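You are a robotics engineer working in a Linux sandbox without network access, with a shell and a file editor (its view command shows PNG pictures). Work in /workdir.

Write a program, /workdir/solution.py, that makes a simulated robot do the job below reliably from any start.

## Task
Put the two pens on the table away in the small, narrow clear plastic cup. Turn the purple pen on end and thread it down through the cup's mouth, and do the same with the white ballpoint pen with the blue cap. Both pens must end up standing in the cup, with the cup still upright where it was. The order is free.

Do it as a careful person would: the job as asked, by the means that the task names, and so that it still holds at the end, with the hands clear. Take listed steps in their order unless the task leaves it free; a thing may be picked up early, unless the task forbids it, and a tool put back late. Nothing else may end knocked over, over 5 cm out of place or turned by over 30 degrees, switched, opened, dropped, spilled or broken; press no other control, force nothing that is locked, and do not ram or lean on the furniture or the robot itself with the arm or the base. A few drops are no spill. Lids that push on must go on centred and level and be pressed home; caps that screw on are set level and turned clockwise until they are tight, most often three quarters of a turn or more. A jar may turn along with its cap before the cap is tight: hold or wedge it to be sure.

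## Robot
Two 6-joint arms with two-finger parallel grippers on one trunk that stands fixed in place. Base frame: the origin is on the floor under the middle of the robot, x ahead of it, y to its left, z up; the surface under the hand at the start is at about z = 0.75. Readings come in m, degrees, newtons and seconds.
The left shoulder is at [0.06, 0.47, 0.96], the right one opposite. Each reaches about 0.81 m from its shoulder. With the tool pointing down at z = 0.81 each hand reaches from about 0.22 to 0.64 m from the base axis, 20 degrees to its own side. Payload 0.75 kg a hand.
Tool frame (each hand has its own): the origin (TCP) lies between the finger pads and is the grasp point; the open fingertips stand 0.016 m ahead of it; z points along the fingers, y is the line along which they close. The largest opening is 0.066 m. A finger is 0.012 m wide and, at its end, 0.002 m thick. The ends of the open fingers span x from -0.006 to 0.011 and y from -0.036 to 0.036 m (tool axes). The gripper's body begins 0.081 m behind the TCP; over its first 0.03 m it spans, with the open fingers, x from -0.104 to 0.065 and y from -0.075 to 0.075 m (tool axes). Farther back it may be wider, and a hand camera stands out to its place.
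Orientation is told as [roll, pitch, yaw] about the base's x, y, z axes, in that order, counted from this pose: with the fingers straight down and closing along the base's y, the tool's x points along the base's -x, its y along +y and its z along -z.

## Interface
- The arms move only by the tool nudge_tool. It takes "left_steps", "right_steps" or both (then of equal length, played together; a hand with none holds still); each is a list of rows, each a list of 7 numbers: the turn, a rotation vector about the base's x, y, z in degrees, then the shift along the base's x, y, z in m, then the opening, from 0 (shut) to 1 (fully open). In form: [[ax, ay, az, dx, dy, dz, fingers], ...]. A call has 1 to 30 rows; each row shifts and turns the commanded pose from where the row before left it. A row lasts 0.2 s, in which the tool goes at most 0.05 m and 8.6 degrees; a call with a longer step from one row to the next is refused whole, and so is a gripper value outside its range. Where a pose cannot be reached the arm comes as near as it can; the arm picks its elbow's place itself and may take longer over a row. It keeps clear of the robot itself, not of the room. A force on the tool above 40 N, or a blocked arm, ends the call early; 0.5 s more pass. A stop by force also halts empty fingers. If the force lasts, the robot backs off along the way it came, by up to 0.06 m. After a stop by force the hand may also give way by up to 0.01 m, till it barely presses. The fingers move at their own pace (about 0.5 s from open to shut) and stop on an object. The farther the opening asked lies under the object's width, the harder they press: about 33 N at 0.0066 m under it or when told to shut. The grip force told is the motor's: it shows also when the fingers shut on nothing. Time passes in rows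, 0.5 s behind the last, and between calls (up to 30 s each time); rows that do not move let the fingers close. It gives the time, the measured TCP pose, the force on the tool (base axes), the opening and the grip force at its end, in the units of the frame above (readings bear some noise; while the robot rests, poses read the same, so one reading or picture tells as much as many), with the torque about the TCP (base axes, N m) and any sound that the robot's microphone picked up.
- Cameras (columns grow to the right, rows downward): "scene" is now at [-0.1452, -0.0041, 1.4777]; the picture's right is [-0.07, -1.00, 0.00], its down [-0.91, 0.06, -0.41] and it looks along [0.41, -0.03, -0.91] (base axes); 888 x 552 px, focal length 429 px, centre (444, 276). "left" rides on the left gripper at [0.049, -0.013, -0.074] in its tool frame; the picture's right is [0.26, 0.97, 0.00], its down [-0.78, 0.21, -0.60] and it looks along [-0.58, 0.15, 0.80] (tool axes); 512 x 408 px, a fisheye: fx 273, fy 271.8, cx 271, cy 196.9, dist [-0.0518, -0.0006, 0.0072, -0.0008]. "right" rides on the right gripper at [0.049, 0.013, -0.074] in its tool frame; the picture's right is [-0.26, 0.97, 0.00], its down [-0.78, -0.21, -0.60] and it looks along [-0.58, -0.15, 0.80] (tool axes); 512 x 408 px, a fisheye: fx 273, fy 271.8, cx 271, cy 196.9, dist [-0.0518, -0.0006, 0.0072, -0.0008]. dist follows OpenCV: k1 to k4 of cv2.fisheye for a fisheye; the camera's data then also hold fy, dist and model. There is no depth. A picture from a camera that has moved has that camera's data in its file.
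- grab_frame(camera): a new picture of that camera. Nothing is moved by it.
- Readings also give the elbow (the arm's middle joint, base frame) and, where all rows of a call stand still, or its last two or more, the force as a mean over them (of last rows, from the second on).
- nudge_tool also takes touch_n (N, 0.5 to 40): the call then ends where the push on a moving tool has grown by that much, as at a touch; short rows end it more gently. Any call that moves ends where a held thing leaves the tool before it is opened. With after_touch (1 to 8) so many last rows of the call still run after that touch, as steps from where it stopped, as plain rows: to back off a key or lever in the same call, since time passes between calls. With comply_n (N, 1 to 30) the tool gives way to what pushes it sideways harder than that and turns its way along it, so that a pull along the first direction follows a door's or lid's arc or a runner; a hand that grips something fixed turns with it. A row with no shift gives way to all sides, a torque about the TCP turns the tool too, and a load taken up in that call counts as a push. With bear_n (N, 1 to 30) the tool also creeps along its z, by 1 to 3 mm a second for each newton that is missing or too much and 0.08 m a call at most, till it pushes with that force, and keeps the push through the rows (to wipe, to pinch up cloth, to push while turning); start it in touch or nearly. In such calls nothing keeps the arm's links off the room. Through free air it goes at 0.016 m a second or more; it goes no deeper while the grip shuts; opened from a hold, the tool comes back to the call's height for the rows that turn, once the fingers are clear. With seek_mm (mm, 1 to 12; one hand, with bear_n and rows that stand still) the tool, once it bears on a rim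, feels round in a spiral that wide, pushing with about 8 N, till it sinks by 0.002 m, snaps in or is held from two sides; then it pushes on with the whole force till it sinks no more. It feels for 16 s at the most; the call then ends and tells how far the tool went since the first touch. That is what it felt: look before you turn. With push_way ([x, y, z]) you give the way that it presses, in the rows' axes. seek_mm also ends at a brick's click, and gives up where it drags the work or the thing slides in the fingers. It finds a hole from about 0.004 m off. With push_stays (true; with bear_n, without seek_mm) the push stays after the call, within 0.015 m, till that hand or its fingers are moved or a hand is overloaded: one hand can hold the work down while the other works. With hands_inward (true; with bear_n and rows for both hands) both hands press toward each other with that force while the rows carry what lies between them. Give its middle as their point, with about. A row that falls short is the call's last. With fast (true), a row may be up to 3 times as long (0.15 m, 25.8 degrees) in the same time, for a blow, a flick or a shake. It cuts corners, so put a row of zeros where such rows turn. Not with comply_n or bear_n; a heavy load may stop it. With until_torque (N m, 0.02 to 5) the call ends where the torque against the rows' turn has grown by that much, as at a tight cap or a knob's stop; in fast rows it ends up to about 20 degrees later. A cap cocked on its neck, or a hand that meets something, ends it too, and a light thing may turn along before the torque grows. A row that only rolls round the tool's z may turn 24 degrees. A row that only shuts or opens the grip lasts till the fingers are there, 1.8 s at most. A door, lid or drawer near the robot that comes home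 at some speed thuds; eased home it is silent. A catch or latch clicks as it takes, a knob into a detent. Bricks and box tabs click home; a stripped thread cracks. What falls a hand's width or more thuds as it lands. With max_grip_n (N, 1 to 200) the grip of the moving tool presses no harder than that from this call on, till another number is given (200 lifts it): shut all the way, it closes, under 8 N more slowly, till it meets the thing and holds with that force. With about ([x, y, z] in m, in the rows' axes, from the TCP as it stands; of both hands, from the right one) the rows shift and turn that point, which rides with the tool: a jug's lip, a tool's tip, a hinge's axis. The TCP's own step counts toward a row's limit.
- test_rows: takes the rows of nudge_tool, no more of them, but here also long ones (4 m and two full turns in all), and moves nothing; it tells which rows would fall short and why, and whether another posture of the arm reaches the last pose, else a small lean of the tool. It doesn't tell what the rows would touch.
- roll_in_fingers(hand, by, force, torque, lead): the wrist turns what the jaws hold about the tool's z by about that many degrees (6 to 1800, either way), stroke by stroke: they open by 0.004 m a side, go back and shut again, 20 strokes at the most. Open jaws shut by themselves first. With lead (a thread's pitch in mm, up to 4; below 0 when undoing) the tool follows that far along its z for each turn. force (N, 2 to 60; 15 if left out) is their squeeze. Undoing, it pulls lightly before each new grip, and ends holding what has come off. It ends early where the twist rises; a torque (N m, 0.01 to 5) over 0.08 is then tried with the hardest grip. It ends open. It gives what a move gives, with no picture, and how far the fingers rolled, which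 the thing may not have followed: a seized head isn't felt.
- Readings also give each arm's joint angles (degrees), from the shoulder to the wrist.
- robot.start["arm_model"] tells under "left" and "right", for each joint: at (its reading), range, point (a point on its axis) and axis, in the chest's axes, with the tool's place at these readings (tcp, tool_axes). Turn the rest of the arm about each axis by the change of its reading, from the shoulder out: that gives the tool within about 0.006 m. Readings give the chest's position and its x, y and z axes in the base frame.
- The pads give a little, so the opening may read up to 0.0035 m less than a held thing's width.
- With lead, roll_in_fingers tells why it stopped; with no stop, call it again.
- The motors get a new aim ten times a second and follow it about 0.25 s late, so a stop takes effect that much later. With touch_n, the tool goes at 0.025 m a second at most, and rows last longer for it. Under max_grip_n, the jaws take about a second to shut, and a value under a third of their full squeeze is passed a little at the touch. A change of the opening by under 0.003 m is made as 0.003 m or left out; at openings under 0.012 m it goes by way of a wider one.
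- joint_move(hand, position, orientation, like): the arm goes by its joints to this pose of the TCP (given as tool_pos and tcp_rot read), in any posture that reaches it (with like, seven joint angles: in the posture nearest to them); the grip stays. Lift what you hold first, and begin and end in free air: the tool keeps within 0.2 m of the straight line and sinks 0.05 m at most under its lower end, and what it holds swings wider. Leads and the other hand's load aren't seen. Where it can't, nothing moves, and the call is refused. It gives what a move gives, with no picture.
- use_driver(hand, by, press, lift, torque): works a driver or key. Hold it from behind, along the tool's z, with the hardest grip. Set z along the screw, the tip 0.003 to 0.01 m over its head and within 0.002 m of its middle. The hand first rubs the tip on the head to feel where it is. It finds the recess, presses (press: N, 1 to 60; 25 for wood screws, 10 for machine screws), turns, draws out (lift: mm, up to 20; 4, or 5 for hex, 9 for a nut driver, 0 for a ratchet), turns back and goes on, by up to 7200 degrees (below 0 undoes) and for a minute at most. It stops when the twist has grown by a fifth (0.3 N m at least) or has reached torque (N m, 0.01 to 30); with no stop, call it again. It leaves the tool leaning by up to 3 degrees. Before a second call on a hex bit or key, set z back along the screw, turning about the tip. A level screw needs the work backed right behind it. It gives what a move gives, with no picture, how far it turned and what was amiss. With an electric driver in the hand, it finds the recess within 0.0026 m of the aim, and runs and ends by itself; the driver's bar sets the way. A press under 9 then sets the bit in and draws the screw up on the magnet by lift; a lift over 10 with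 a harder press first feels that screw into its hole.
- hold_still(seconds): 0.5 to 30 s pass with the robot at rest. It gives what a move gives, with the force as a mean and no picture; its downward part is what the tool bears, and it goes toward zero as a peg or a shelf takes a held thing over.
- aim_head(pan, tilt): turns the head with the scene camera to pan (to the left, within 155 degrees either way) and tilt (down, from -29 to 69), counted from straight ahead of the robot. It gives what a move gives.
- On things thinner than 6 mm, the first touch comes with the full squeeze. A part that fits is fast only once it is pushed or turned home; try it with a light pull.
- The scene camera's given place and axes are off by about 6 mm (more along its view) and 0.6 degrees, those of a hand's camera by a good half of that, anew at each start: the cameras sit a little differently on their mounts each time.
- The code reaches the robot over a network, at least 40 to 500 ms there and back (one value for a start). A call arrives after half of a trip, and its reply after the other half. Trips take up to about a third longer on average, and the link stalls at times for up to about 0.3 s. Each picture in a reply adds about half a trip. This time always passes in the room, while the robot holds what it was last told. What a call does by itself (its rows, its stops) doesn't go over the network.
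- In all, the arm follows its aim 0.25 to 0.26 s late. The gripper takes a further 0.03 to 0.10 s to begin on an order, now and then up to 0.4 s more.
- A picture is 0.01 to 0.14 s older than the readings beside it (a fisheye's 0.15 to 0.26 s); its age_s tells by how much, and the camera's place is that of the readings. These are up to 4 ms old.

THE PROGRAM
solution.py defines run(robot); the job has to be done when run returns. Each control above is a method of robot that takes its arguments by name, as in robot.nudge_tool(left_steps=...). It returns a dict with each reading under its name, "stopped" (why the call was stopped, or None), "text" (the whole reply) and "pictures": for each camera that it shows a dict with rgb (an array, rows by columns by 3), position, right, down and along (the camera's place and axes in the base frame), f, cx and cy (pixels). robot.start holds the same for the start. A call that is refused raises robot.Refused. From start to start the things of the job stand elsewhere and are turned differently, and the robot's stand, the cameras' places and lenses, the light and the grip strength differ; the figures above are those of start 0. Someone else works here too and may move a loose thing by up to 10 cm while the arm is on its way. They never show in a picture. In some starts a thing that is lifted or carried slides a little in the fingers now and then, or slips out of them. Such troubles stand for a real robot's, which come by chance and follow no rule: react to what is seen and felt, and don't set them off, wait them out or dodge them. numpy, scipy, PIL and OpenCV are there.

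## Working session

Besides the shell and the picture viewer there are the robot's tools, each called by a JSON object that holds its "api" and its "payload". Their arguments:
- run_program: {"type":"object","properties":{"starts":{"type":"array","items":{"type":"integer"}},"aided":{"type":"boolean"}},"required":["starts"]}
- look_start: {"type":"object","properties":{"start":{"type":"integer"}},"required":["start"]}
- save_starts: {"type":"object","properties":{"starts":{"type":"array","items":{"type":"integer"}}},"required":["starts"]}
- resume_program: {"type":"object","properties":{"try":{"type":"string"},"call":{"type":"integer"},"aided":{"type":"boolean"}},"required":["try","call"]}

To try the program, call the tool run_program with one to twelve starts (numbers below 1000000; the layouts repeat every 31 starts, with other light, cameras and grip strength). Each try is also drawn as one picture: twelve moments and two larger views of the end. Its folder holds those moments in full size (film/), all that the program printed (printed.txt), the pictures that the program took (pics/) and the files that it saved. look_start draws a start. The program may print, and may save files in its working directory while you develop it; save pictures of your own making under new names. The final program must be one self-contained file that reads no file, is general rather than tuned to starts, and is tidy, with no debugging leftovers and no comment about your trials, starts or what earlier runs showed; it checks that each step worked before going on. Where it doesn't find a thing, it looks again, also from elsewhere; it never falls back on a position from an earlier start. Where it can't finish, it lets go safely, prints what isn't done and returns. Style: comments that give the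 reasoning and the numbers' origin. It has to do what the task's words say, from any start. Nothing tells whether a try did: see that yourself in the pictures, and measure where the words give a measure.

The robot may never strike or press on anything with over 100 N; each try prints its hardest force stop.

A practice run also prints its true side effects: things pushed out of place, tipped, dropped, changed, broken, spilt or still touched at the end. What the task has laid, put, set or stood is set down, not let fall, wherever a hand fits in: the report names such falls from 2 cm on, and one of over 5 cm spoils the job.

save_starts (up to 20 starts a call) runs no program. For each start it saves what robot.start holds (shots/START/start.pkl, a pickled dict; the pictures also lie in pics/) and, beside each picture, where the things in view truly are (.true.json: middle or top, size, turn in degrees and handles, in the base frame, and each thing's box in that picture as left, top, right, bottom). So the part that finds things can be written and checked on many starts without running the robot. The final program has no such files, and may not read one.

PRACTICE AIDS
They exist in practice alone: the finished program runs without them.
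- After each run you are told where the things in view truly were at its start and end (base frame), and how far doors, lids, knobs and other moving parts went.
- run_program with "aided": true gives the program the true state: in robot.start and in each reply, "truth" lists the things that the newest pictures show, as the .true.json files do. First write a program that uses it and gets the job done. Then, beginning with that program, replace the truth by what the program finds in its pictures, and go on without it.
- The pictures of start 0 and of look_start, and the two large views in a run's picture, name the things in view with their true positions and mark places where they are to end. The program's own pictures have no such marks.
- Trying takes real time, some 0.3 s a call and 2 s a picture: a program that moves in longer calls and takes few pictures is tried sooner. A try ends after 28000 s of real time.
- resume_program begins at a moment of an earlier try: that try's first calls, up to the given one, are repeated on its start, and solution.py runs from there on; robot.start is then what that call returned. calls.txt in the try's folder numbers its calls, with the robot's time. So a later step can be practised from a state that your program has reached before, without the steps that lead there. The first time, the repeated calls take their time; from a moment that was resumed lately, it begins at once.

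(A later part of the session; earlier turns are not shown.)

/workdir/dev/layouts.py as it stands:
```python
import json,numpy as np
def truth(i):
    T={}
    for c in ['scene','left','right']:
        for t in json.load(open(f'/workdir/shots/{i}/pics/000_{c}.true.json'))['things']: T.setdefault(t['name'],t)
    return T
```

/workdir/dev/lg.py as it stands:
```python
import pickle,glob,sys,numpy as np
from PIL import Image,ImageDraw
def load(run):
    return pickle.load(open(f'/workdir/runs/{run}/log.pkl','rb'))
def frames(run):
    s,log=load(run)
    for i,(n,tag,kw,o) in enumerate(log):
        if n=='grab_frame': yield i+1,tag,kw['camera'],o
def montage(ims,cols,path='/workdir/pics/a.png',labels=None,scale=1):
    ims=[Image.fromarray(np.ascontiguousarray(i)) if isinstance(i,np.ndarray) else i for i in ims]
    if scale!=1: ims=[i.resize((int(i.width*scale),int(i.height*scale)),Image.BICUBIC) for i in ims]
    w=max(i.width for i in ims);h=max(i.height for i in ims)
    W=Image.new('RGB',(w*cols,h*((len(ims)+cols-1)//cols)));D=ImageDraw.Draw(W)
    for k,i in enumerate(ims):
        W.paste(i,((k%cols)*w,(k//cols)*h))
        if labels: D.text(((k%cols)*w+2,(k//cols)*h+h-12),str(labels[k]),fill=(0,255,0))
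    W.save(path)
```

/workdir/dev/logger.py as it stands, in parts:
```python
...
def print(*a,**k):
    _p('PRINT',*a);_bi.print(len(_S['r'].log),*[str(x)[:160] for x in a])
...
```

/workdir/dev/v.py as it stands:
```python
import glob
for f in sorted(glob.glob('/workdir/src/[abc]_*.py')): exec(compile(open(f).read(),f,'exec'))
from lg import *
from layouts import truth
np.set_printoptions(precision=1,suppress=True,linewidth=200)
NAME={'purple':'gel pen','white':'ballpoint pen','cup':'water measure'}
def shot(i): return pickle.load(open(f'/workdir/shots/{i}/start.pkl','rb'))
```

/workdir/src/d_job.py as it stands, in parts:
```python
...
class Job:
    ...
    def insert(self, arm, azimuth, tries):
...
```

```bash
cd /workdir && cat src/b_vision.py
```

```text
# ---------------------------------------------------------------- pictures
class View:
    """A picture with its camera, and the colour measures that the things are found by."""

    def __init__(self, picture):
        self.lens = picture
        self.position = np.array(picture["position"], float)
        u, _, vt = np.linalg.svd(np.column_stack([picture[k] for k in ("right", "down", "along")]))
        self.axes = u @ vt
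        rgb = picture["rgb"].astype(np.float32)
        red, green, blue = cv2.split(cv2.GaussianBlur(rgb, (0, 0), 0.6))

        def excess(a, b):  # ratios hold in any light; the 20 calms the grain in the dark
            return (a - b) / (a + b + 20)

        self.warm = excess(red, blue)       # wood has 0.3 to 0.5; the cup's grey walls take some away
        self.red = np.log(red + 20)
        self.wood = 2 * self.warm + 0.7 * self.red
        self.purple = np.minimum(excess(blue, green), excess(red, green))
        self.blue = np.minimum(excess(blue, red), 2 * np.minimum(excess(blue, green), excess(green, red) + 0.1))
        self.white = np.log(np.minimum(np.minimum(red, green), blue) + 20)
        self.light = np.log(green + 20)
        # The robot is dark and has no colour; so has the rim of the fisheye's picture.
        top = np.maximum(np.maximum(red, green), blue)
        self.hidden = ((top < 0.42 * np.median(top[self.warm > 0.15]) + 10) & (np.abs(self.warm) < 0.14)
                       & (self.purple < 0.08)).astype(np.float32)

    def moved(self, shift, twist):
        other = copy.copy(self)
        other.position, other.axes = self.position + shift, turn(twist) @ self.axes
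        return other

    def bend(self, angle):
        return angle * np.polyval([*self.lens["dist"][::-1], 1.0], angle ** 2)

    def project(self, points):
        v = (points - self.position) @ self.axes
        if self.lens.get("model") == "fisheye":
            r = np.maximum(np.hypot(v[..., 0], v[..., 1]), 1e-9)
            scale = self.bend(np.minimum(np.arctan2(r, v[..., 2]), 1.6)) / r
        else:
            scale = 1 / np.maximum(v[..., 2], 1e-6)
        focal = [self.lens["f"], self.lens.get("fy", self.lens["f"])]
        return v[..., :2] * scale[..., None] * focal + [self.lens["cx"], self.lens["cy"]]

    def on_level(self, pixels, height):
        """Where the rays through these pixels meet the level plane at this height."""
        m = (pixels - [self.lens["cx"], self.lens["cy"]]) / [self.lens["f"], self.lens.get("fy", self.lens["f"])]
        r = np.maximum(np.linalg.norm(m, axis=-1, keepdims=True), 1e-9)
        angle = np.arctan(r)
        if self.lens.get("model") == "fisheye":
            angles = np.linspace(0, 1.6, 400)
            angle = np.interp(r, self.bend(angles), angles)
        rays = np.concatenate([m / r * np.sin(angle), np.cos(angle)], -1) @ self.axes.T
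        return self.position + rays * (height - self.position[2]) / np.minimum(rays[..., 2:], -1e-6)

    def pixel_size(self, point):
        return size(point - self.position) / self.lens["f"]

    def bare(self):
        """1 where the picture shows plain wood: warm in colour and without sharp edges."""
        rough = cv2.morphologyEx(self.light, cv2.MORPH_GRADIENT, np.ones((3, 3)))
        return ((self.warm > 0.12) & (rough < 0.14) & (self.purple < 0.05)).astype(np.float32)


def sample(image, pixels, outside=0.0):
    """The image's values at these pixels, of any array shape."""
    order = [pixels[..., 1] - 0.5, pixels[..., 0] - 0.5]  # a pixel's middle lies at its index + 0.5
    return ndimage.map_coordinates(image, order, order=1, cval=outside)


# ---------------------------------------------------------------- the cup
def cup_outline(view, foot, count):
    """Pixels and outward normals of the cup's outline: foot, far rim, two sides and near rim, count of each."""
    foot = foot[..., None, :]
    to_eye = view.position - foot
    near = unit(flat(to_eye))
    across = np.cross(UP, near)
    # The cone's sides are seen where its surface is tangent to the line of sight.
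    slope = (CUP_RIM - CUP_FOOT) / CUP_HEIGHT
    edge = np.arccos(np.minimum(0.97, (CUP_FOOT + slope * to_eye[..., 2]) / np.linalg.norm(flat(to_eye), axis=-1)))
    steps, ones = (np.arange(count) + 0.5) / count, np.ones(count)
    near_arc, far_arc = edge * (2 * steps - 1), edge + 2 * (np.pi - edge) * steps
    angles = np.concatenate([near_arc, far_arc, edge * ones, -edge * ones, near_arc], -1)
    heights = CUP_HEIGHT * np.concatenate([0 * ones, ones, steps, steps, ones])[:, None]
    outward = np.cos(angles)[..., None] * near + np.sin(angles)[..., None] * across
    points = foot + heights * UP + (CUP_FOOT + slope * heights) * outward
    tangents = np.cross(UP, outward)
    sides = np.s_[..., 2 * count:4 * count, :]
    tangents[sides] = UP + slope * outward[sides]
    pixels = view.project(points)
    normals = unit(view.project(points + 1e-4 * tangents) - pixels)[..., ::-1] * [1, -1]
    normals *= np.sign(np.sum(normals * (view.project(points + 1e-4 * outward) - pixels), -1, keepdims=True))
    return pixels, normals


def cup_edge(view, pixels, normals, reach):
    """0 to 1: how much the picture looks like the cup's edge here. Inside, the wood looks duller."""
    inner, outer = pixels - reach * normals, pixels + reach * normals
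    step = np.maximum(sample(view.wood, outer) - sample(view.wood, inner) - 0.03, 0)
    as_light = np.clip(3 - np.abs(sample(view.light, inner) - sample(view.light, outer)) / 0.2, 0, 1)
    return step / (step + 0.12) * as_light * (sample(view.purple, inner) < 0.08)


def cup_score(view, foot, reach):
    """0 to 1; high only where foot, rim and both sides show, and even wood lies round the lower half."""
    pixels, normals = cup_outline(view, foot, 10)
    parts = cup_edge(view, pixels, normals, reach).reshape(*foot.shape[:-1], 5, 10).mean(-1)[..., :4]
    score = np.exp(np.log(parts + [0.02, 0.2, 0.05, 0.05]) @ [0.3, 0.2, 0.25, 0.25])
    low = np.r_[0:10, 20:26, 30:36]
    for side in (-1.5, 3):
        ring = pixels[..., low, :] + side * reach * normals[..., low, :]
        for image, usual in ((view.warm, 0.08), (view.light, 0.25)):
            values = sample(image, ring)
            score *= np.mean(1 / (1 + ((values - np.median(values, -1)[..., None]) / usual) ** 4), -1) ** 0.7
    return score * np.clip(np.median(sample(view.warm, ring), -1) / 0.1, 0, 1)


def cup_marks(view, foot, reach):
    """The outline's pixels as found within reach of the expected ones, with normals and weights.

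    The walls take away red right from their outer edge on, and the rim is a thin pale line."""
    pixels, normals = cup_outline(view, foot, 24)
    offsets = np.linspace(-reach, reach, 41)

    def beside(image, by):
        return sample(image, pixels[:, None] + (offsets[:, None] + by) * normals[:, None])

    edge = beside(view.red, 1.2) - beside(view.red, -1.2) + 0.3 * (beside(view.warm, 1.2) - beside(view.warm, -1.2))
    line = 3 * (beside(view.white, 0) - np.maximum(beside(view.white, 1.8), beside(view.white, -1.8)))
    marks = np.where(np.repeat([False, True, False, False, True], 24)[:, None], line, edge).clip(0)
    peaks = (marks - 0.8 * marks.max(1, keepdims=True)).clip(0) + 1e-9
    # The robot and the pens have edges of their own.
    clear = np.all([beside(image, 0).max(1) < 0.1 for image in (view.hidden, view.purple, view.blue)], 0)
    found = pixels + normals * (peaks @ offsets / peaks.sum(1))[:, None]
    return found, normals, clear * marks.max(1) / (marks.max(1) + 0.1)


def fit_outline(model, x, reach):
    """Fits the outline to the pictures. model(x) gives (views, foot); x counts in standard deviations."""
    for reach in (reach, 0.6 * reach, 2, 1.5):
        views, foot = model(x)
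        marks = [cup_marks(view, foot, reach) for view in views]

        def misses(x):
            views, foot = model(x)
            return np.concatenate([0.7 * x] + [  # by the arctan, stray marks count little
                weights * np.arctan(3 / reach * np.sum((cup_outline(view, foot, 24)[0] - found) * normals, -1))
                for view, (found, normals, weights) in zip(views, marks)])

        x = least_squares(misses, x, max_nfev=20).x
    return model(x)


def fit_cup(views, foot):
    return fit_outline(lambda x: (views, foot + 0.005 * np.append(x, 0)), np.zeros(2), 3)[1]


def find_cup(view, middle, span):
    """The likeliest place of the cup's foot within span of middle in the scene picture, and its score."""
    ticks = np.arange(-span, span, 0.003)
    feet = middle + np.stack(np.meshgrid(ticks, ticks, [0.0]), -1).reshape(-1, 3)
    scores = cup_score(view, feet, 2.0)
    return fit_cup([view], feet[scores.argmax()]), scores.max()


def anchor(view, foot):
    """A hand camera's view, with its pose mended so that the cup stands at foot, and the cup's score.

    The readings give that pose only to some 0.015 m and 4 degrees; from the mended one,
    what is near the cup is measured against the cup itself."""
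    sight = unit(foot - view.position)
    across = unit(np.cross(sight, UP))
    ticks = np.arange(-0.06, 0.06, 0.003)
    grid = np.stack(np.meshgrid(ticks, ticks, [-0.02, 0, 0.02]), -1).reshape(-1, 3)
    feet = foot + grid @ [across, np.cross(across, sight), sight]
    rolls = (-5, 0, 5)
    scores = np.array([cup_score(view.moved(0, roll * sight), feet, 3.0) for roll in rolls])
    k, best = np.unravel_index(scores.argmax(), scores.shape)
    seen = feet[best] - view.position
    shift = (size(foot - view.position) - size(seen)) * sight
    twist = rotvec(swing(seen, sight) @ turn(rolls[k] * sight))
    (mended,), _ = fit_outline(lambda x: ([view.moved(0.015 * x[:3], 4 * x[3:])], foot), np.append(shift / 0.015, twist / 4), 6)
    return mended, cup_score(mended, foot, 2.5)


# ---------------------------------------------------------------- the pens
class Pen:
    """A pen's middle and axis; the white one's axis points to its cap."""

    def __init__(self, kind, middle, axis):
        self.kind, self.middle, self.axis = kind, middle, unit(axis)
        self.radius = PEN_RADIUS[kind]

    def ends(self):
        """The lower end and the upper one."""
        half = PEN_LENGTH / 2 * self.axis * (1 if self.axis[2] >= 0 else -1)
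        return self.middle - half, self.middle + half

    def out_of(self, place, axes):
        """This pen, given in the axes of a tool with this pose, in the base frame."""
        return Pen(self.kind, place + axes @ self.middle, axes @ self.axis)

    def into(self, place, axes):
        return Pen(self.kind, axes.T @ (self.middle - place), axes.T @ self.axis)

    def colours(self, eye):
        """Which colour runs from where to where along the axis, as seen from eye."""
        sight = self.middle - eye
        # Seen at a slant, the near surface shows shifted against the axis, and the ends bulge.
        slant = np.clip(self.radius * (self.axis @ sight) / size(np.cross(self.axis, sight)), -0.006, 0.006)
        end, collar = PEN_LENGTH / 2 + 0.7 * abs(slant), PEN_LENGTH / 2 - CAP_LENGTH + slant
        return {"purple": (-end, end)} if self.kind == "purple" else {"blue": (collar, end), "white": (-end, collar)}


def upright(kind, foot=np.zeros(3), way=1):
    """A pen that stands in the middle of the cup."""
    return Pen(kind, foot + (CUP_FLOOR + PEN_LENGTH / 2) * UP, way * UP)


def bar(view, colour, pixels, radius, blur):
    """Two measures, 0 to 1, over a strip of pixels: a bar of this colour has its middle here,
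    and the colour itself is here. radius and blur count in the strip's columns."""
    values = sample(getattr(view, colour), pixels)
    if colour == "white":
        fits = np.clip((0.3 - np.abs(sample(view.warm, pixels))) / 0.1, 0, 1) * (1 - sample(view.hidden, pixels))
        # The purple pen has a pale pink fringe, which would stand out against it like a white bar.
        pink = np.clip(sample(view.purple, pixels) / 0.04, 0, 1)
        fits, values = fits * (1 - pink), values + pink * (np.median(values) + 0.2 - values).clip(0)
    else:
        fits = np.clip((values - 0.03) / 0.06, 0, 1)
        values = np.clip(values, 0, 0.25) * 4

    def beside(columns):
        return ndimage.shift(values, (0, columns), order=1, mode="nearest")

    inner, outer = max(radius - blur, 0.3 * radius), radius + blur
    # Both edges have to show; the border of something wide has only one.
    step = np.sqrt((beside(inner) - beside(outer)).clip(0) * (beside(-inner) - beside(-outer)).clip(0))
    strength = ndimage.uniform_filter1d(fits, int(2 * inner) | 1, axis=1) * 1.25 * step / (step + 0.25)
    return strength, strength if colour == "white" else fits


def trace(view, pen, reach, lean):
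    """Looks for the pen within reach (m) and lean (degrees) of where it is expected.

    Returns how much of each colour shows (m), and what the view tells, as rows (normal, s, point, sigma):
    the pen's axis, at s from its middle, lies in the plane through point."""
    along_step, side_step = 0.001, 0.0005
    across = unit(np.cross(pen.axis, pen.middle - view.position))
    steepest = np.tan(np.radians(lean))
    n, m = int((PEN_LENGTH / 2 + reach) / along_step) + 8, int((reach + 0.09 * steepest + 0.015) / side_step)
    s, u = np.arange(-n, n + 1) * along_step, np.arange(-m, m + 1) * side_step
    shifts = np.flatnonzero(np.abs(s) <= reach)
    # The picture is drawn anew on a plane through the pen: there a pen is a straight bar of its true size.
    pixels = view.project(pen.middle + s[:, None, None] * pen.axis + u[:, None] * across)
    pixel = view.pixel_size(pen.middle)
    other_pen = sample(view.blue if pen.kind == "purple" else view.purple, pixels) > 0.1
    shows = 1 - np.maximum(sample(view.hidden, pixels, 1.0), other_pen)
    runs = pen.colours(view.position)
    bars = {colour: bar(view, colour, pixels, pen.radius / side_step, 1.3 * pixel / side_step) for colour in runs}

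    def votes(slope, which):
        """For each shift along and across, the votes of a pen with this slope."""
        k = slope * along_step / side_step
        total = -3 * ((s[shifts, None] ** 2 + u ** 2) / reach ** 2 + (slope / steepest) ** 2) - 1e3 * (np.abs(u) > reach)
        for colour, (start, end) in runs.items():
            # A missing colour speaks against a place, unless something hides it. White may vanish in glare.
            vote = 0.5 * (bars[colour][which] - 0.3 * shows) if colour == "white" else bars[colour][which] - 0.45 * shows
            summed = cv2.warpAffine(vote, np.array([[1, -k, k * n], [0, 1, 0]]), vote.shape[::-1]).cumsum(0)
            total = total + summed[shifts + round(end / along_step)] - summed[shifts + round(start / along_step)]
        return total

    slope = max(np.linspace(-steepest, steepest, 2 * int(lean / 0.6) + 1), key=lambda slope: votes(slope, 0).max())
    column = votes(slope, 0).max(0).argmax()
    profile = votes(slope, 1)[:, column]
    chance = np.exp(profile - profile.max())
    shift = np.average(s[shifts], weights=chance)
    doubt = np.sqrt(np.average((s[shifts] - shift) ** 2, weights=chance))

    def ray(along, side):
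        return unit(pen.middle + along * pen.axis + side * across - view.position)

    axis, to_middle = unit(pen.axis + slope * across), ray(shift, u[column] + slope * shift)
    rows = [(unit(axis - (axis @ to_middle) * to_middle), 0.0, view.position, 2 * pixel + doubt)]
    seen = dict.fromkeys(runs, 0.0)
    for colour, (start, end) in runs.items():
        for i in np.flatnonzero((s > shift + start + 0.003) & (s < shift + end - 0.003))[::3]:
            near = bars[colour][0][i] * (np.abs(u - u[column] - slope * s[i]) < 0.001 + 1.5 * pixel)
            if near.max() > 0.3:
                side = np.average(u, weights=(near - 0.7 * near.max()).clip(0))
                rows.append((unit(np.cross(axis, ray(s[i], side))), s[i] - shift, view.position, 1.5 * pixel / near.max()))
                seen[colour] += 3 * along_step
    return seen, rows


def fuse(expected, rows, doubt, resting):
    """The pen that fits these rows best, each end held to the expected one with that doubt (m).

    The lower end of a resting pen keeps its height; so do both ends if it lies."""
    half = PEN_LENGTH / 2
    for s, normal in itertools.product((-half, half), np.eye(3)):
        supported = resting and normal[2] and s * expected.axis[2] < 0.01
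        rows = rows + [(normal, s, expected.middle + s * expected.axis, 1e-5 if supported else doubt)]
    matrix = np.array([np.concatenate([normal, s * normal]) / sigma for normal, s, _, sigma in rows])
    wanted = np.array([normal @ point / sigma for normal, _, point, sigma in rows])
    axis = expected.axis
    for _ in range(3):  # the last row keeps the axis of unit length
        x = np.linalg.lstsq(np.vstack([matrix, np.r_[0, 0, 0, 1e4 * axis]]), np.append(wanted, 1e4), rcond=None)[0]
        axis = unit(x[3:])
    return Pen(expected.kind, x[:3], axis)


def measure(views, expected, reach, lean, resting=False):
    """The pen near the expected one, from all these views, and how much of each colour each view shows (m)."""
    pen = expected
    for share in (1.0, 0.5, 0.25):  # each round searches closer round the result of the last
        traces = [trace(view, pen, max(reach * share, 0.008), max(lean * share, 5)) for view in views]
        pen = fuse(expected, [row for seen, rows in traces if sum(seen.values()) > 0.015 for row in rows], reach, resting)
    return pen, [seen for seen, _ in traces]


def well_seen(seen):
    """Each view has to show 0.03 m of the pen, and they have to show its purple or its blue cap."""
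    return all(sum(s.values()) >= 0.03 for s in seen) and sum(s.get("purple", 0) + s.get("blue", 0) for s in seen) >= 0.024


def find_lying(view, kind, cup):
    """The pen of this kind that lies on the table in this picture, or None."""
    mask = (view.purple if kind == "purple" else view.blue) > 0.12
    count, labels = cv2.connectedComponents(mask.astype(np.uint8))
    best, most = None, 0.6 * PEN_LENGTH
    for label in np.flatnonzero(np.bincount(labels.ravel())[1:] >= 12) + 1:
        points = view.on_level(np.argwhere(labels == label)[:, ::-1] + 0.5, TABLE + PEN_RADIUS[kind])
        middle = points.mean(0)
        _, spread, axes = np.linalg.svd(points - middle, full_matrices=False)
        length, width = spread[:2] * np.sqrt(12 / len(points))
        if not (0.1 < middle[0] < 0.9 and abs(middle[1]) < 0.65 and 0.02 < length < 0.2 and width < 0.03):
            continue
        for axis in [axes[0]] if kind == "purple" else [axes[0], -axes[0]]:
            behind = 0.0 if kind == "purple" else (PEN_LENGTH - CAP_LENGTH) / 2
            pen, (seen,) = measure([view], Pen(kind, middle - behind * axis, axis), 0.025, 20, resting=True)
            # A pen in the cup looks like one that lies behind it and points at its foot.
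            in_cup = segment_distance(cup, pen.middle - 0.11 * pen.axis, pen.middle + 0.11 * pen.axis) < CUP_RIM and (
                (pen.middle - cup) @ flat(cup - view.position) > 0)
            if sum(seen.values()) > most and min(seen.values()) > 0.02 and not in_cup:
                best, most = pen, sum(seen.values())
    return best


def find_standing(views, kind, cup):
    """The pen of this kind that stands in the cup, counted from the cup's foot, or None.

    One view is enough: in the other one, the second pen may hide it."""
    best, most = None, 0.0
    for way in (1,) if kind == "purple" else (1, -1):
        # A pen that leans right across the cup is 22 degrees off upright, its middle 0.017 m off the cup's.
        pen, seen = measure(views, upright(kind, cup, way), 0.024, 30, resting=True)
        pen.middle = pen.middle - cup
        shown = [sum(s.values()) for s in seen]
        inside = max(size(flat(pen.middle)), size(flat(pen.ends()[0]))) < CUP_RIM
        if inside and max(shown) > 0.066 and sum(shown) > most:  # glints on the cup add up to 0.05 m at most
            best, most = pen, sum(shown)
    return best
```

```bash
cd /workdir && cat /tmp/l1.py; cat dev/o.sh; cat dev/logger.py; cat dev/build.sh; ls runs/009_start38
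```

```text
import sys;sys.path.insert(0,'/workdir/dev')
exec(open('/workdir/dev/v.py').read())
s,log=load(sys.argv[1]);lo,hi=int(sys.argv[2]),int(sys.argv[3])
for i,(n,tag,kw,o) in enumerate(log):
    if lo<=i+1<=hi and n!='grab_frame':
        T={t['name']:t for t in o.get('truth') or []}
        h='left' if 'left_steps' in kw else 'right'
        rows=np.array(kw.get(h+'_steps',[[0]*7]))
        print(i+1,tag[-18:],h[0],len(rows),'d',rows[:,3:6].sum(0)*1e3,rows[:,:3].sum(0),'at',np.array(o.get(h+'_tool_pos',[0]))*1e3,'F',o.get(h+'_force'),o.get(h+'_finger_gap'),*['%s %s %s'%(k[:3],(np.array(T[k].get('centre',[0]))*1e3).round().astype(int),T[k].get('tilt')) for k in NAME.values() if k in T])
#!/bin/sh
# o.sh run pattern
grep -E "$2" /workdir/runs/$1/out.txt | sed -e 's/np.float[0-9]*(\([0-9]*\.[0-9][0-9]\?\)[0-9]*)/\1/' -e 's/  */ /g' -e 's/Grasp(cost=//' -e 's/ cup \[.*//' -e 's/Starting this step anew//' | cut -c1-150


import pickle as _pk, builtins as _bi, inspect as _in, traceback as _tb
_out=open('out.txt','w');_S={}
_NAME={'purple':'gel pen','white':'ballpoint pen','cup':'water measure'}
def _p(*a):
    _bi.print('[%d]'%len(_S['r'].log),*a,file=_out);_out.flush()
def print(*a,**k):
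    _p('PRINT',*a);_bi.print(len(_S['r'].log),*[str(x)[:160] for x in a])
class _Log:
    def __init__(s,r): s._r=r;s.start=r.start;s.Refused=r.Refused;s.log=[];s.T={}
    def __getattr__(s,n):
        def f(**kw):
            o=getattr(s._r,n)(**kw)
            tag='/'.join(x.function for x in _in.stack(0)[1:8][::-1] if x.function not in('f','w','fetch','deliver','do','step','run','_run','look','play','<module>'))
            s.log.append((n,tag,kw,o))
            for t in o.get('truth') or []: s.T[t['name']]=t
            if o.get('stopped'): _p('STOP',o['stopped'][:200])
            return o
        return f
def _tr(k):
    T=_S['r'].T
    if _NAME[k] not in T or _NAME['cup'] not in T or 'centre' not in T[_NAME[k]] or 'centre' not in T[_NAME['cup']]: return None
    c=np.array(T[_NAME['cup']]['centre']);c[2]=.75
    return np.array(T[_NAME[k]]['centre'])-c
def _wrap(name,show):
    f=globals()[name]
    def w(*a,**k):
        o=f(*a,**k);show(o,*a,**k);return o
    globals()[name]=w
def _m(o,views,e,reach,lean,resting=False):
    if _in.stack(0)[2].function=='find_lying': return
    p,seen=o;j=_S['j'];sn=[[round(x*1e3) for x in y.values()] for y in seen]
    if resting and abs(e.axis[2])<.1: _p('hover',p.kind,'d',(p.middle-e.middle)*1e3,'turn %.1f'%(bearing(p.axis)-bearing(e.axis)),sn);return
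    t=_tr(p.kind);lo,hi=p.ends()
    _p(_in.stack(0)[2].function,p.kind,'tip',(lo-j.cup)*1e3,'lean',np.degrees((hi-lo)[:2]/(hi-lo)[2]),'dtip',(lo-e.ends()[0])*1e3,sn,'' if t is None else 'ERR %s'%((p.middle-j.cup-t)*1e3),'cup',j.cup[:2]*1e3)
_wrap('measure',_m)
_wrap('anchor',lambda o,v,f:_p('anchor %.2f'%o[1],(o[0].position-v.position)*1e3,rotvec(o[0].axes@v.axes.T)))
_wrap('find_cup',lambda o,v,m,s:_p('cup %.2f'%o[1],o[0][:2]*1e3,s))
_wrap('second_stand',lambda o,r,ot,az,sl:_p('second',o[0][:2]*1e3,o[1]*1e3,np.degrees(o[2][:2]),'az',round(az)))
_pick=Job.pick
def _pk2(s,pen,g):
    _p('pick',pen.kind,pen.middle[:2]*1e3,g);_pick(s,pen,g);_p('gap',s.arms[g.hand].gap)
Job.pick=_pk2
def run(robot):
    np.set_printoptions(suppress=True,linewidth=200,precision=1)
    r=_S['r']=_Log(robot);j=_S['j']=Job(r)
    try: j.do()
    except Exception: _p(_tb.format_exc());raise
    finally: _pk.dump((r.start,r.log),open('log.pkl','wb'))
#!/bin/sh
cd /workdir
cat src/a_base.py src/b_vision.py src/c_plan.py src/d_job.py > solution.py
[ "$1" = log ] && cat dev/logger.py >> solution.py
python3 -m py_compile solution.py && wc -l solution.py
calls.txt
film
film.png
log.pkl
out.txt
pics
printed.txt
solution.py
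```

```bash
cd /workdir && for s in 38 42 35; do echo == $s; dev/o.sh 009_start$s "pick|gap|PRINT|hover" ; done
```

```text
== 38
[4] pick purple [375.5 22.9] 0.12, hand='right', end=-1, slant=10)
[7] hover purple d [ -7.2 -11.2 0. ] turn -4.8 [[117]]
[10] hover purple d [ 7.2 -6. -0. ] turn -0.7 [[75]]
[20] PRINT : right arm: the pen has slipped out
[25] pick white [377.6 197.2] 0.29, hand='left', end=1, slant=10)
[28] hover white d [ 2.6 -13.2 0. ] turn -2.6 [[3, 90]]
[31] hover white d [-2.2 -3.7 0. ] turn -0.3 [[0, 90]]
[43] gap 0.0092
[81] pick purple [378.8 22.5] 0.08, hand='left', end=-1, slant=10)
[84] hover purple d [ 2.4 -10.7 0. ] turn -3.2 [[90]]
[87] hover purple d [-2.8 0.6 0. ] turn -0.2 [[90]]
[97] gap 0.0155
[139] PRINT The purple pen stands in the cup.
[139] PRINT The white pen stands in the cup.
== 42
[4] pick white [462.6 77.4] 0.58, hand='left', end=-1, slant=10)
[7] hover white d [ 6.6 -9.1 0. ] turn -2.4 [[48, 54]]
[10] hover white d [-6.7 -4.8 0. ] turn -0.7 [[48, 45]]
[19] gap 0.0091
[55] pick purple [ 376.2 -282. ] 0.38, hand='right', end=1, slant=10)
[58] hover purple d [ 4.4 -11.9 0. ] turn -1.0 [[114]]
[61] hover purple d [0.2 1.7 0. ] turn 0.3 [[84]]
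[71] PRINT : right arm: the pen has slipped out
[75] pick purple [ 406.4 -315.8] 1.15, hand='right', end=1, slant=10)
[78] hover purple d [ 4. -11.7 0. ] turn -0.0 [[75]]
[81] hover purple d [ 0.5 1.2 -0. ] turn 0.1 [[51]]
[90] gap 0.0155
[130] PRINT The purple pen stands in the cup.
[130] PRINT The white pen stands in the cup.
== 35
[4] pick white [578.3 184.3] 0.91, hand='left', end=1, slant=10)
[7] hover white d [-15.1 -2.8 0. ] turn 2.5 [[12, 90]]
[10] hover white d [2.1 4.6 0. ] turn 0.9 [[6, 87]]
[19] PRINT : left arm: the pen has slipped out
[23] pick white [588.1 200.8] 1.33, hand='left', end=1, slant=10)
[26] hover white d [-15.2 -2.4 0. ] turn 2.2 [[18, 90]]
[29] hover white d [2. 4.4 0. ] turn 0.8 [[3, 87]]
[39] gap 0.0092
[81] pick purple [ 372.5 -137.5] 0.55, hand='right', end=1, slant=18)
[84] hover purple d [-11. 16. 0.] turn -3.1 [[102]]
[86] hover purple d [-0.8 -2.2 0. ] turn -0.0 [[99]]
[96] gap 0.0157
[137] PRINT The purple pen stands in the cup.
[137] PRINT The white pen stands in the cup.
```

```bash
cd /workdir && python3 /tmp/l1.py 009_start38 8 22 | cut -c1-230; echo; python3 /tmp/l1.py 009_start42 60 73| cut -c1-230; echo;  python3 /tmp/l1.py 009_start35 9 21| cut -c1-230; echo;  python3 /tmp/l1.py 009_start35 29 41| cut -c1-230
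```

```text
8 _pk2/pick/go/glide r 6 d [-12.9 -11.1 -79.6] [ 0.4  1.3 -4.5] at [365.8 -46.1 803.1] F [4.5, 4.9, 5.5] 0.0359 gel [372  10 757] 0 bal [375 183 755] 0 wat [536 -24 788] 0
9 _pk2/pick/go/glide r 3 d [ 3.1  5.9 19.9] [ 2.1 -1.3 -0.3] at [364.7 -45.7 801.7] F [15.1, 16.9, -5.2] 0.0359 gel [372  10 757] 0 bal [375 183 755] 0 wat [536 -24 788] 0
11 _pk2/pick/go/glide r 6 d [  6.5  -9.7 -43.7] [-1.2  0.7 -0.6] at [372.3 -49.7 780. ] F [3.5, 5.5, 6.1] 0.0359 gel [372  10 757] 0 bal [375 183 755] 0 wat [536 -24 788] 0
12 _pk2/pick/go/glide r 3 d [ 1.8  2.1 -1.8] [-0.1  0.2 -0.3] at [370.3 -51.4 772.8] F [-12.6, -14.4, 4.5] 0.0359 gel [372  10 757] 0 bal [375 183 755] 0 wat [536 -24 788] 0
13 _pk2/pick/go/glide r 4 d [ 6.   5.5 19.3] [ 1.5 -1.7  0.1] at [374.3 -48.8 777.3] F [-6.5, -8.2, -4.8] 0.0359 gel [372  10 757] 0 bal [375 183 755] 0 wat [536 -24 788] 0
14 k/touch_down/shift r 1 d [ 0.   0.  -2.5] [0. 0. 0.] at [374.5 -48.1 778.1] F [-0.9, -1.6, -2.3] 0.0359 gel [372  10 757] 0 bal [375 183 755] 0 wat [536 -24 788] 0
15 k/touch_down/shift r 1 d [ 0.   0.  -2.5] [0. 0. 0.] at [375.  -47.6 778.4] F [-2.1, -3.8, -0.3] 0.0359 gel [372  10 757] 0 bal [375 183 755] 0 wat [536 -24 788] 0
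16 k/touch_down/shift r 1 d [ 0.   0.  -2.5] [0. 0. 0.] at [376.2 -46.6 778.5] F [1.0, 0.1, 1.4] 0.0359 gel [372  10 757] 0 bal [375 183 755] 0 wat [536 -24 788] 0
17 k/touch_down/shift r 1 d [ 0.   0.  -2.5] [0. 0. 0.] at [376.9 -45.9 778.6] F [-1.2, -1.6, 2.8] 0.0359 gel [372  10 757] 0 bal [375 183 755] 0 wat [536 -24 788] 0
18 k/touch_down/shift r 1 d [0. 0. 2.] [0. 0. 0.] at [377.  -45.9 778.6] F [-7.6, -9.6, 0.5] 0.0359 gel [372  10 757] 0 bal [375 183 755] 0 wat [536 -24 788] 0
19 _pk2/pick/fingers r 6 d [0. 0. 0.] [0. 0. 0.] at [377.8 -45.4 779.7] F [0.1, -1.2, 3.0] 0.0111 gel [375  11 757] 0 bal [375 183 755] 0 wat [536 -24 788] 0
20 _pk2/pick/glide r 8 d [  2.    1.9 118.5] [ 0.6 -0.6 -0.1] at [376.5 -48.3 807.6] F [0.1, -1.8, -0.7] 0.0 gel [375  11 757] 0 bal [375 183 755] 0 wat [536 -24 788] 0
21 y/back_off/fingers r 3 d [0. 0. 0.] [0. 0. 0.] at [376.6 -48.4 807.6] F [-0.4, -1.2, 0.0] 0.027 gel [375  11 757] 0 bal [375 183 755] 0 wat [536 -24 788] 0
22 way/back_off/glide r 9 d [-0.5 -5.1 64.6] [-0.  0.  0.] at [371.9 -54.4 854.2] F [-2.5, -3.0, -9.9] 0.027 gel [375  11 757] 0 bal [375 183 755] 0 wat [536 -24 788] 0

60 _pk2/pick/go/glide r 3 d [7.5 2.6 1.1] [ 0.4 -0.9 -0.1] at [ 436.  -277.8  805.3] F [-9.6, -3.8, 2.5] 0.036 gel [ 376 -292  757] 0 bal [559 -17 826] 90 wat [556 -24 788] 0
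62 _pk2/pick/go/glide r 6 d [ -6.7   1.8 -32.8] [-0.5  0.7  0.3] at [ 431.8 -275.9  774.7] F [-2.7, -2.4, 4.9] 0.036 gel [ 376 -292  757] 0 bal [559 -17 826] 90 wat [556 -24 788] 0
63 _pk2/pick/go/glide r 3 d [7.4 1.  2.7] [ 0.8 -0.8  0.1] at [ 436.1 -274.4  775.4] F [-11.6, -5.8, 5.3] 0.036 gel [ 376 -292  757] 0 bal [559 -17 826] 90 wat [556 -24 788] 0
64 _pk2/pick/go/glide r 4 d [-0.7 -0.9 11.1] [ 0.4 -0.7  0.1] at [ 435.  -275.6  774.5] F [12.3, 7.4, -6.6] 0.036 gel [ 376 -292  757] 0 bal [559 -17 826] 90 wat [556 -24 788] 0
65 k/touch_down/shift r 1 d [ 0.   0.  -2.5] [0. 0. 0.] at [ 435.1 -276.4  774.7] F [6.4, 3.8, -4.0] 0.036 gel [ 376 -292  757] 0 bal [559 -17 826] 90 wat [556 -24 788] 0
66 k/touch_down/shift r 1 d [ 0.   0.  -2.5] [0. 0. 0.] at [ 436.  -276.1  774.6] F [3.6, 2.0, -0.8] 0.036 gel [ 376 -292  757] 0 bal [559 -17 826] 90 wat [556 -24 788] 0
67 k/touch_down/shift r 1 d [ 0.   0.  -2.5] [0. 0. 0.] at [ 436.6 -276.1  773.9] F [7.8, 4.5, -1.5] 0.036 gel [ 376 -292  757] 0 bal [559 -17 826] 90 wat [556 -24 788] 0
68 k/touch_down/shift r 1 d [ 0.   0.  -2.5] [0. 0. 0.] at [ 437.4 -275.5  773.7] F [2.1, 1.9, 2.5] 0.036 gel [ 376 -292  757] 0 bal [559 -17 826] 90 wat [556 -24 788] 0
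69 k/touch_down/shift r 1 d [0. 0. 2.] [0. 0. 0.] at [ 437.4 -275.6  773.7] F [-2.8, -0.6, -0.3] 0.036 gel [ 376 -292  757] 0 bal [559 -17 826] 90 wat [556 -24 788] 0
70 _pk2/pick/fingers r 6 d [0. 0. 0.] [0. 0. 0.] at [ 437.4 -275.6  774. ] F [-4.4, -1.5, 0.1] 0.0146 gel [ 376 -293  758] 4 bal [559 -17 826] 90 wat [556 -24 788] 0
71 _pk2/pick/glide r 8 d [  6.6   2.7 119.7] [ 0.5 -1.4 -0.2] at [ 442.8 -275.   881.3] F [-7.3, -3.3, -2.3] 0.0 gel [ 406 -327  757] 120 bal [559 -17 826] 90 wat [556 -24 788] 0
72 y/back_off/fingers r 3 d [0. 0. 0.] [0. 0. 0.] at [ 442.9 -274.9  881.5] F [-4.2, -1.1, -1.4] 0.027 gel [ 406 -327  757] 120 bal [559 -17 826] 90 wat [556 -24 788] 0
73 way/back_off/glide r 9 d [ 4.7  1.3 64.6] [ 0. -0. -0.] at [ 448.  -272.4  932.7] F [0.2, 1.4, -8.1] 0.027 gel [ 406 -327  757] 120 bal [559 -17 826] 90 wat [556 -24 788] 0

9 _pk2/pick/go/glide l 3 d [  2.2  -1.2 -13.7] [ 0.2  1.3 -0.1] at [571.8 235.6 806.9] F [-7.9, 3.2, 2.9] 0.0359 gel [ 355 -130  757] 0 bal [562 193 755] 0 wat [488  -9 788] 0
11 _pk2/pick/go/glide l 6 d [ -0.2   8.6 -35.4] [0.4 0.4 0.9] at [572.9 241.2 776.9] F [3.9, -1.8, 5.2] 0.0359 gel [ 355 -130  757] 0 bal [562 193 755] 0 wat [488  -9 788] 0
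12 _pk2/pick/go/glide l 3 d [-0.2  0.3 -1.9] [-0.1  0.1  0.2] at [573.2 242.2 774.4] F [3.9, -2.2, 4.5] 0.0359 gel [ 355 -130  757] 0 bal [562 193 755] 0 wat [488  -9 788] 0
13 k/touch_down/shift l 1 d [ 0.   0.  -2.5] [0. 0. 0.] at [572.  243.  769.8] F [-3.6, -0.1, 4.2] 0.0359 gel [ 355 -130  757] 0 bal [562 193 755] 0 wat [488  -9 788] 0
14 k/touch_down/shift l 1 d [ 0.   0.  -2.5] [0. 0. 0.] at [572.6 243.  768.4] F [-2.1, 0.4, 6.2] 0.0362 gel [ 355 -130  757] 0 bal [562 193 755] 0 wat [488  -9 788] 0
15 k/touch_down/shift l 1 d [ 0.   0.  -2.5] [0. 0. 0.] at [573.  243.  768.3] F [6.2, -3.8, 9.8] 0.0367 gel [ 355 -130  757] 0 bal [562 193 755] 0 wat [488  -9 788] 0
16 k/touch_down/shift l 1 d [ 0.   0.  -2.5] [0. 0. 0.] at [572.9 243.3 768.4] F [0.0, 0.4, 12.8] 0.037 gel [ 355 -130  757] 0 bal [562 193 755] 0 wat [488  -9 788] 0
17 k/touch_down/shift l 1 d [0. 0. 2.] [0. 0. 0.] at [572.9 243.3 768.4] F [-5.4, 1.8, 10.8] 0.037 gel [ 355 -130  757] 0 bal [562 193 755] 0 wat [488  -9 788] 0
18 _pk2/pick/fingers l 6 d [0. 0. 0.] [0. 0. 0.] at [573.1 243.1 768.4] F [-3.9, 1.9, 10.5] 0.0092 gel [ 355 -130  757] 0 bal [563 193 755] 0 wat [488  -9 788] 0
19 _pk2/pick/glide l 9 d [  8.1  -2.4 129.6] [-0.6 -2.   0.1] at [578.2 243.  866.6] F [13.7, -4.7, 3.6] 0.0 gel [ 355 -130  757] 0 bal [572 210 755] 0 wat [488  -9 788] 0
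20 y/back_off/fingers l 3 d [0. 0. 0.] [0. 0. 0.] at [578.1 243.1 866.4] F [6.5, -2.2, 0.2] 0.027 gel [ 355 -130  757] 0 bal [572 210 755] 0 wat [488  -9 788] 0
21 way/back_off/glide l 9 d [ 1.   4.9 64.6] [0. 0. 0.] at [578.6 246.7 918.4] F [-7.8, 2.4, -7.6] 0.027 gel [ 355 -130  757] 0 bal [572 210 755] 0 wat [488  -9 788] 0

30 _pk2/pick/go/glide l 6 d [ -2.1   8.5 -46. ] [0.5 1.2 0.6] at [585.6 257.2 779.1] F [3.8, -1.5, 5.0] 0.0359 gel [ 355 -130  757] 0 bal [572 210 755] 0 wat [488  -9 788] 0
31 _pk2/pick/go/glide l 3 d [ 0.7  0.6 -0.8] [0.4 0.3 0.2] at [584.5 258.4 775.2] F [-21.5, 7.7, 2.7] 0.0359 gel [ 355 -130  757] 0 bal [572 210 755] 0 wat [488  -9 788] 0
32 k/touch_down/shift l 1 d [ 0.   0.  -2.5] [0. 0. 0.] at [584.4 258.8 772.2] F [-20.3, 6.9, 2.7] 0.0359 gel [ 355 -130  757] 0 bal [572 210 755] 0 wat [488  -9 788] 0
33 k/touch_down/shift l 1 d [ 0.   0.  -2.5] [0. 0. 0.] at [584.  258.9 770.4] F [-15.9, 4.7, 4.6] 0.0359 gel [ 355 -130  757] 0 bal [572 210 755] 0 wat [488  -9 788] 0
34 k/touch_down/shift l 1 d [ 0.   0.  -2.5] [0. 0. 0.] at [585.3 258.7 769.9] F [-6.2, 2.0, 3.8] 0.0359 gel [ 355 -130  757] 0 bal [572 210 755] 0 wat [488  -9 788] 0
35 k/touch_down/shift l 1 d [ 0.   0.  -2.5] [0. 0. 0.] at [585.2 258.7 768.5] F [-10.1, 3.0, 6.0] 0.0359 gel [ 355 -130  757] 0 bal [572 210 755] 0 wat [488  -9 788] 0
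36 k/touch_down/shift l 1 d [ 0.   0.  -2.5] [0. 0. 0.] at [585.6 258.6 768.4] F [-12.0, 4.9, 10.9] 0.0351 gel [ 355 -130  757] 0 bal [572 210 755] 0 wat [488  -9 788] 0
37 k/touch_down/shift l 1 d [0. 0. 2.] [0. 0. 0.] at [585.7 258.6 768.4] F [-5.9, 2.4, 9.2] 0.0351 gel [ 355 -130  757] 0 bal [572 210 755] 0 wat [488  -9 788] 0
38 _pk2/pick/fingers l 6 d [0. 0. 0.] [0. 0. 0.] at [586.1 258.3 768.3] F [0.1, 0.5, 8.7] 0.0092 gel [ 355 -130  757] 0 bal [574 209 755] 1 wat [488  -9 788] 0
39 _pk2/pick/glide l 8 d [  4.7  -1.4 126.3] [-0.4 -1.4  0.1] at [587.9 258.8 865.8] F [-0.8, 0.0, -8.6] 0.0092 gel [ 355 -130  757] 0 bal [577 209 851] 1 wat [488  -9 788] 0
40 bring/travel/sweep l 30 d [-119.9 -168.1  172.8] [ -58.8 -106.   -89.2] at [ 477.1   87.4 1047.9] F [16.0, -6.5, -2.0] 0.0092 gel [ 355 -130  757] 0 bal [452  75 987] 78 wat [488  -9 788] 0
41 bring/travel/sweep l 6 d [-4.9  7.6  1.5] [  1.4 -18.4   2.9] at [ 472.    94.7 1050.5] F [15.8, -5.6, -2.9] 0.0092 gel [ 355 -130  757] 0 bal [463  81 989] 81 wat [488  -9 788] 0
```

```bash
cd /workdir && cat > /tmp/t1.py <<'E'
import sys;sys.path.insert(0,'/workdir/dev')
exec(open('/workdir/dev/v.py').read())
s,log=load(sys.argv[1])
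for i in map(int,sys.argv[2:]):
    n,tag,kw,o=log[i-1]
    print(i,n,tag,o['text'][:700].replace('\n',' | '))
    print([t for t in o['truth'] if 'pen' in t['name']])
E
python3 /tmp/t1.py 009_start35 18 19; python3 /tmp/l1.py 009_start12 14 22 | cut -c1-200; python3 /tmp/t1.py 009_start12 19 20; ls runs/009_start35/film; cat runs/009_start35/printed.txt
```

```text
18 nudge_tool _pk2/pick/fingers t: 32.4 | left_tool_pos: [0.5731, 0.2431, 0.7684] | left_tcp_rot: [-0.2, 10.2, 82.6] | left_force: [-3.9, 1.9, 10.5] | left_mean force: [0.36, 0.46, 10.58] | left_torque: [0.02, 0.0, 0.01] | left_finger_gap: 0.0092 | left_gripper_force: 22.7 | left_joint angles: [20.4, 54.1, 0.0, 60.1, 11.1, 63.7, 98.2] | left_elbow: [0.3199, 0.3731, 1.0879] | right_tool_pos: [0.3282, -0.4683, 1.0115] | right_tcp_rot: [0.9, 0.9, -0.1] | right_force: [4.7, -0.3, -1.4] | right_mean force: [5.89, 0.06, -0.22] | right_torque: [-0.07, 0.11, -0.02] | right_finger_gap: 0.0659 | right_gripper_force: 0.1 | right_joint angles: [-0.3, -15.7, 0.0, 116.0, 0.9, 80.6, -0.3] | right_elbow: [0.0359, -0.4699, 1.2649] | left joints allow a turn about the tool's z 
[{'name': 'gel pen', 'centre': [0.355, -0.13, 0.757], 'size': [0.017, 0.145, 0.015], 'yaw': 59.0, 'tilt': 0, 'foot_top_z': [0.75, 0.765]}, {'name': 'ballpoint pen', 'centre': [0.563, 0.193, 0.755], 'size': [0.01, 0.145, 0.009], 'yaw': 170.0, 'tilt': 0, 'foot_top_z': [0.75, 0.759]}]
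19 nudge_tool _pk2/pick/glide t: 35.4 | left_tool_pos: [0.5782, 0.243, 0.8666] | left_tcp_rot: [0.5, 9.7, 82.6] | left_force: [13.7, -4.7, 3.6] | left_torque: [0.0, 0.25, -0.05] | left_finger_gap: 0.0 | left_gripper_force: 17.7 | left_joint angles: [20.3, 48.3, 0.0, 51.6, 9.8, 78.6, 101.0] | left_elbow: [0.3069, 0.3791, 1.115] | right_tool_pos: [0.3282, -0.4683, 1.0116] | right_tcp_rot: [0.9, 0.8, -0.1] | right_force: [2.8, -0.2, 2.3] | right_torque: [0.01, 0.25, 0.0] | right_finger_gap: 0.0659 | right_gripper_force: 0.0 | right_joint angles: [-0.3, -15.7, 0.0, 116.0, 0.9, 80.6, -0.3] | right_elbow: [0.0359, -0.4699, 1.2649] | left joints allow a turn about the tool's z of: [270.0, -70.0] | chest position: [-0.0001, -0.0, 0.9601] | chest axes: [[1.0, 0.0, 0.
[{'name': 'gel pen', 'centre': [0.355, -0.13, 0.757], 'size': [0.017, 0.145, 0.015], 'yaw': 59.0, 'tilt': 0, 'foot_top_z': [0.75, 0.765]}, {'name': 'ballpoint pen', 'centre': [0.572, 0.21, 0.755], 'size': [0.01, 0.145, 0.009], 'yaw': 168.0, 'tilt': 0, 'foot_top_z': [0.75, 0.759]}]
14 k/touch_down/shift l 1 d [ 0.   0.  -2.5] [0. 0. 0.] at [526.3 174.5 770.6] F [-0.1, -1.1, 5.1] 0.036 gel [ 499 -140  757] 0 bal [474 176 755] 0 wat [451 111 788] 0
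15 k/touch_down/shift l 1 d [ 0.   0.  -2.5] [0. 0. 0.] at [526.4 174.7 767.7] F [-7.9, 3.9, 5.4] 0.036 gel [ 499 -140  757] 0 bal [474 176 755] 0 wat [451 111 788] 0
16 k/touch_down/shift l 1 d [ 0.   0.  -2.5] [0. 0. 0.] at [526.6 174.5 767.5] F [18.3, -10.4, 9.9] 0.0355 gel [ 499 -140  757] 0 bal [474 176 755] 0 wat [451 111 788] 0
17 k/touch_down/shift l 1 d [ 0.   0.  -2.5] [0. 0. 0.] at [526.7 174.5 767.4] F [18.8, -10.1, 12.6] 0.0354 gel [ 499 -140  757] 0 bal [474 176 755] 0 wat [451 111 788] 0
18 k/touch_down/shift l 1 d [0. 0. 2.] [0. 0. 0.] at [526.7 174.5 767.4] F [12.9, -8.1, 12.0] 0.0354 gel [ 499 -140  757] 0 bal [474 176 755] 0 wat [451 111 788] 0
19 _pk2/pick/fingers l 6 d [0. 0. 0.] [0. 0. 0.] at [526.3 170.1 767.5] F [-8.1, 3.3, 6.7] 0.0094 gel [ 499 -140  757] 0 bal [473 168 755] 1 wat [451 111 788] 0
20 _pk2/pick/glide l 9 d [  6.9  -4.1 129.4] [-1.1 -1.8  0.3] at [529.6 172.8 852.8] F [18.5, -11.5, 3.2] 0.0 gel [ 499 -140  757] 0 bal [478 174 755] 0 wat [451 111 788] 0
21 y/back_off/fingers l 3 d [0. 0. 0.] [0. 0. 0.] at [529.5 173.3 850.8] F [-10.7, 5.0, -2.9] 0.027 gel [ 499 -140  757] 0 bal [478 174 755] 0 wat [451 111 788] 0
22 way/back_off/glide l 8 d [ 5.6 -0.1 64.5] [0. 0. 0.] at [534.7 171.4 899.3] F [3.2, -3.4, 2.3] 0.027 gel [ 499 -140  757] 0 bal [478 174 755] 0 wat [451 111 788] 0
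19 nudge_tool _pk2/pick/fingers t: 32.0 | left_tool_pos: [0.5263, 0.1701, 0.7675] | left_tcp_rot: [-1.0, 9.7, -1.4] | left_force: [-8.1, 3.3, 6.7] | left_mean force: [-4.43, 0.58, 7.12] | left_torque: [-0.27, -0.31, 0.0] | left_finger_gap: 0.0094 | left_gripper_force: 20.5 | left_joint angles: [30.7, 62.2, 0.0, 43.9, 5.7, 81.9, 28.1] | left_elbow: [0.3119, 0.3199, 1.047] | right_tool_pos: [0.3294, -0.4702, 1.0106] | right_tcp_rot: [0.7, 0.7, 0.0] | right_force: [4.8, 1.0, 0.1] | right_mean force: [5.04, 0.26, -0.34] | right_torque: [-0.07, 0.06, -0.05] | right_finger_gap: 0.066 | right_gripper_force: 0.0 | right_joint angles: [-0.6, -15.6, 0.0, 116.0, 0.7, 80.3, -0.7] | right_elbow: [0.0369, -0.4701, 1.265] | left joints allow a turn about the tool's z of: [20
[{'name': 'gel pen', 'centre': [0.499, -0.14, 0.757], 'size': [0.017, 0.145, 0.015], 'yaw': -98.0, 'tilt': 0, 'foot_top_z': [0.75, 0.765]}, {'name': 'ballpoint pen', 'centre': [0.473, 0.168, 0.755], 'size': [0.01, 0.145, 0.009], 'yaw': 89.0, 'tilt': 1, 'foot_top_z': [0.75, 0.759]}]
20 nudge_tool _pk2/pick/glide t: 34.7 | left_tool_pos: [0.5296, 0.1728, 0.8528] | left_tcp_rot: [0.1, 10.6, -1.1] | left_force: [18.5, -11.5, 3.2] | left_torque: [0.28, 0.39, -0.02] | left_finger_gap: 0.0 | left_gripper_force: 22.0 | left_joint angles: [30.5, 59.2, 0.0, 33.4, 5.2, 96.8, 29.5] | left_elbow: [0.308, 0.3238, 1.063] | right_tool_pos: [0.3294, -0.4703, 1.0108] | right_tcp_rot: [0.7, 0.6, -0.1] | right_force: [4.8, 0.1, 1.9] | right_torque: [0.05, 0.22, 0.04] | right_finger_gap: 0.066 | right_gripper_force: 0.1 | right_joint angles: [-0.6, -15.6, 0.0, 116.1, 0.7, 80.3, -0.7] | right_elbow: [0.0369, -0.4701, 1.265] | left joints allow a turn about the tool's z of: [200.0, -140.0] | chest position: [0.0002, 0.0, 0.9601] | chest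 axes: [[1.0, 0.0, 0.0
[{'name': 'gel pen', 'centre': [0.499, -0.14, 0.757], 'size': [0.017, 0.145, 0.015], 'yaw': -98.0, 'tilt': 0, 'foot_top_z': [0.75, 0.765]}, {'name': 'ballpoint pen', 'centre': [0.478, 0.174, 0.755], 'size': [0.01, 0.145, 0.009], 'yaw': 90.0, 'tilt': 0, 'foot_top_z': [0.75, 0.759]}]
00_0s.png
01_17s.png
02_44s.png
03_59s.png
04_80s.png
05_94s.png
06_107s.png
07_126s.png
08_147s.png
09_178s.png
10_201s.png
11_236s.png
19 Starting this step anew: left arm: the pen has slipped out
137 The purple pen stands in the cup.
137 The white pen stands in the cup.
```

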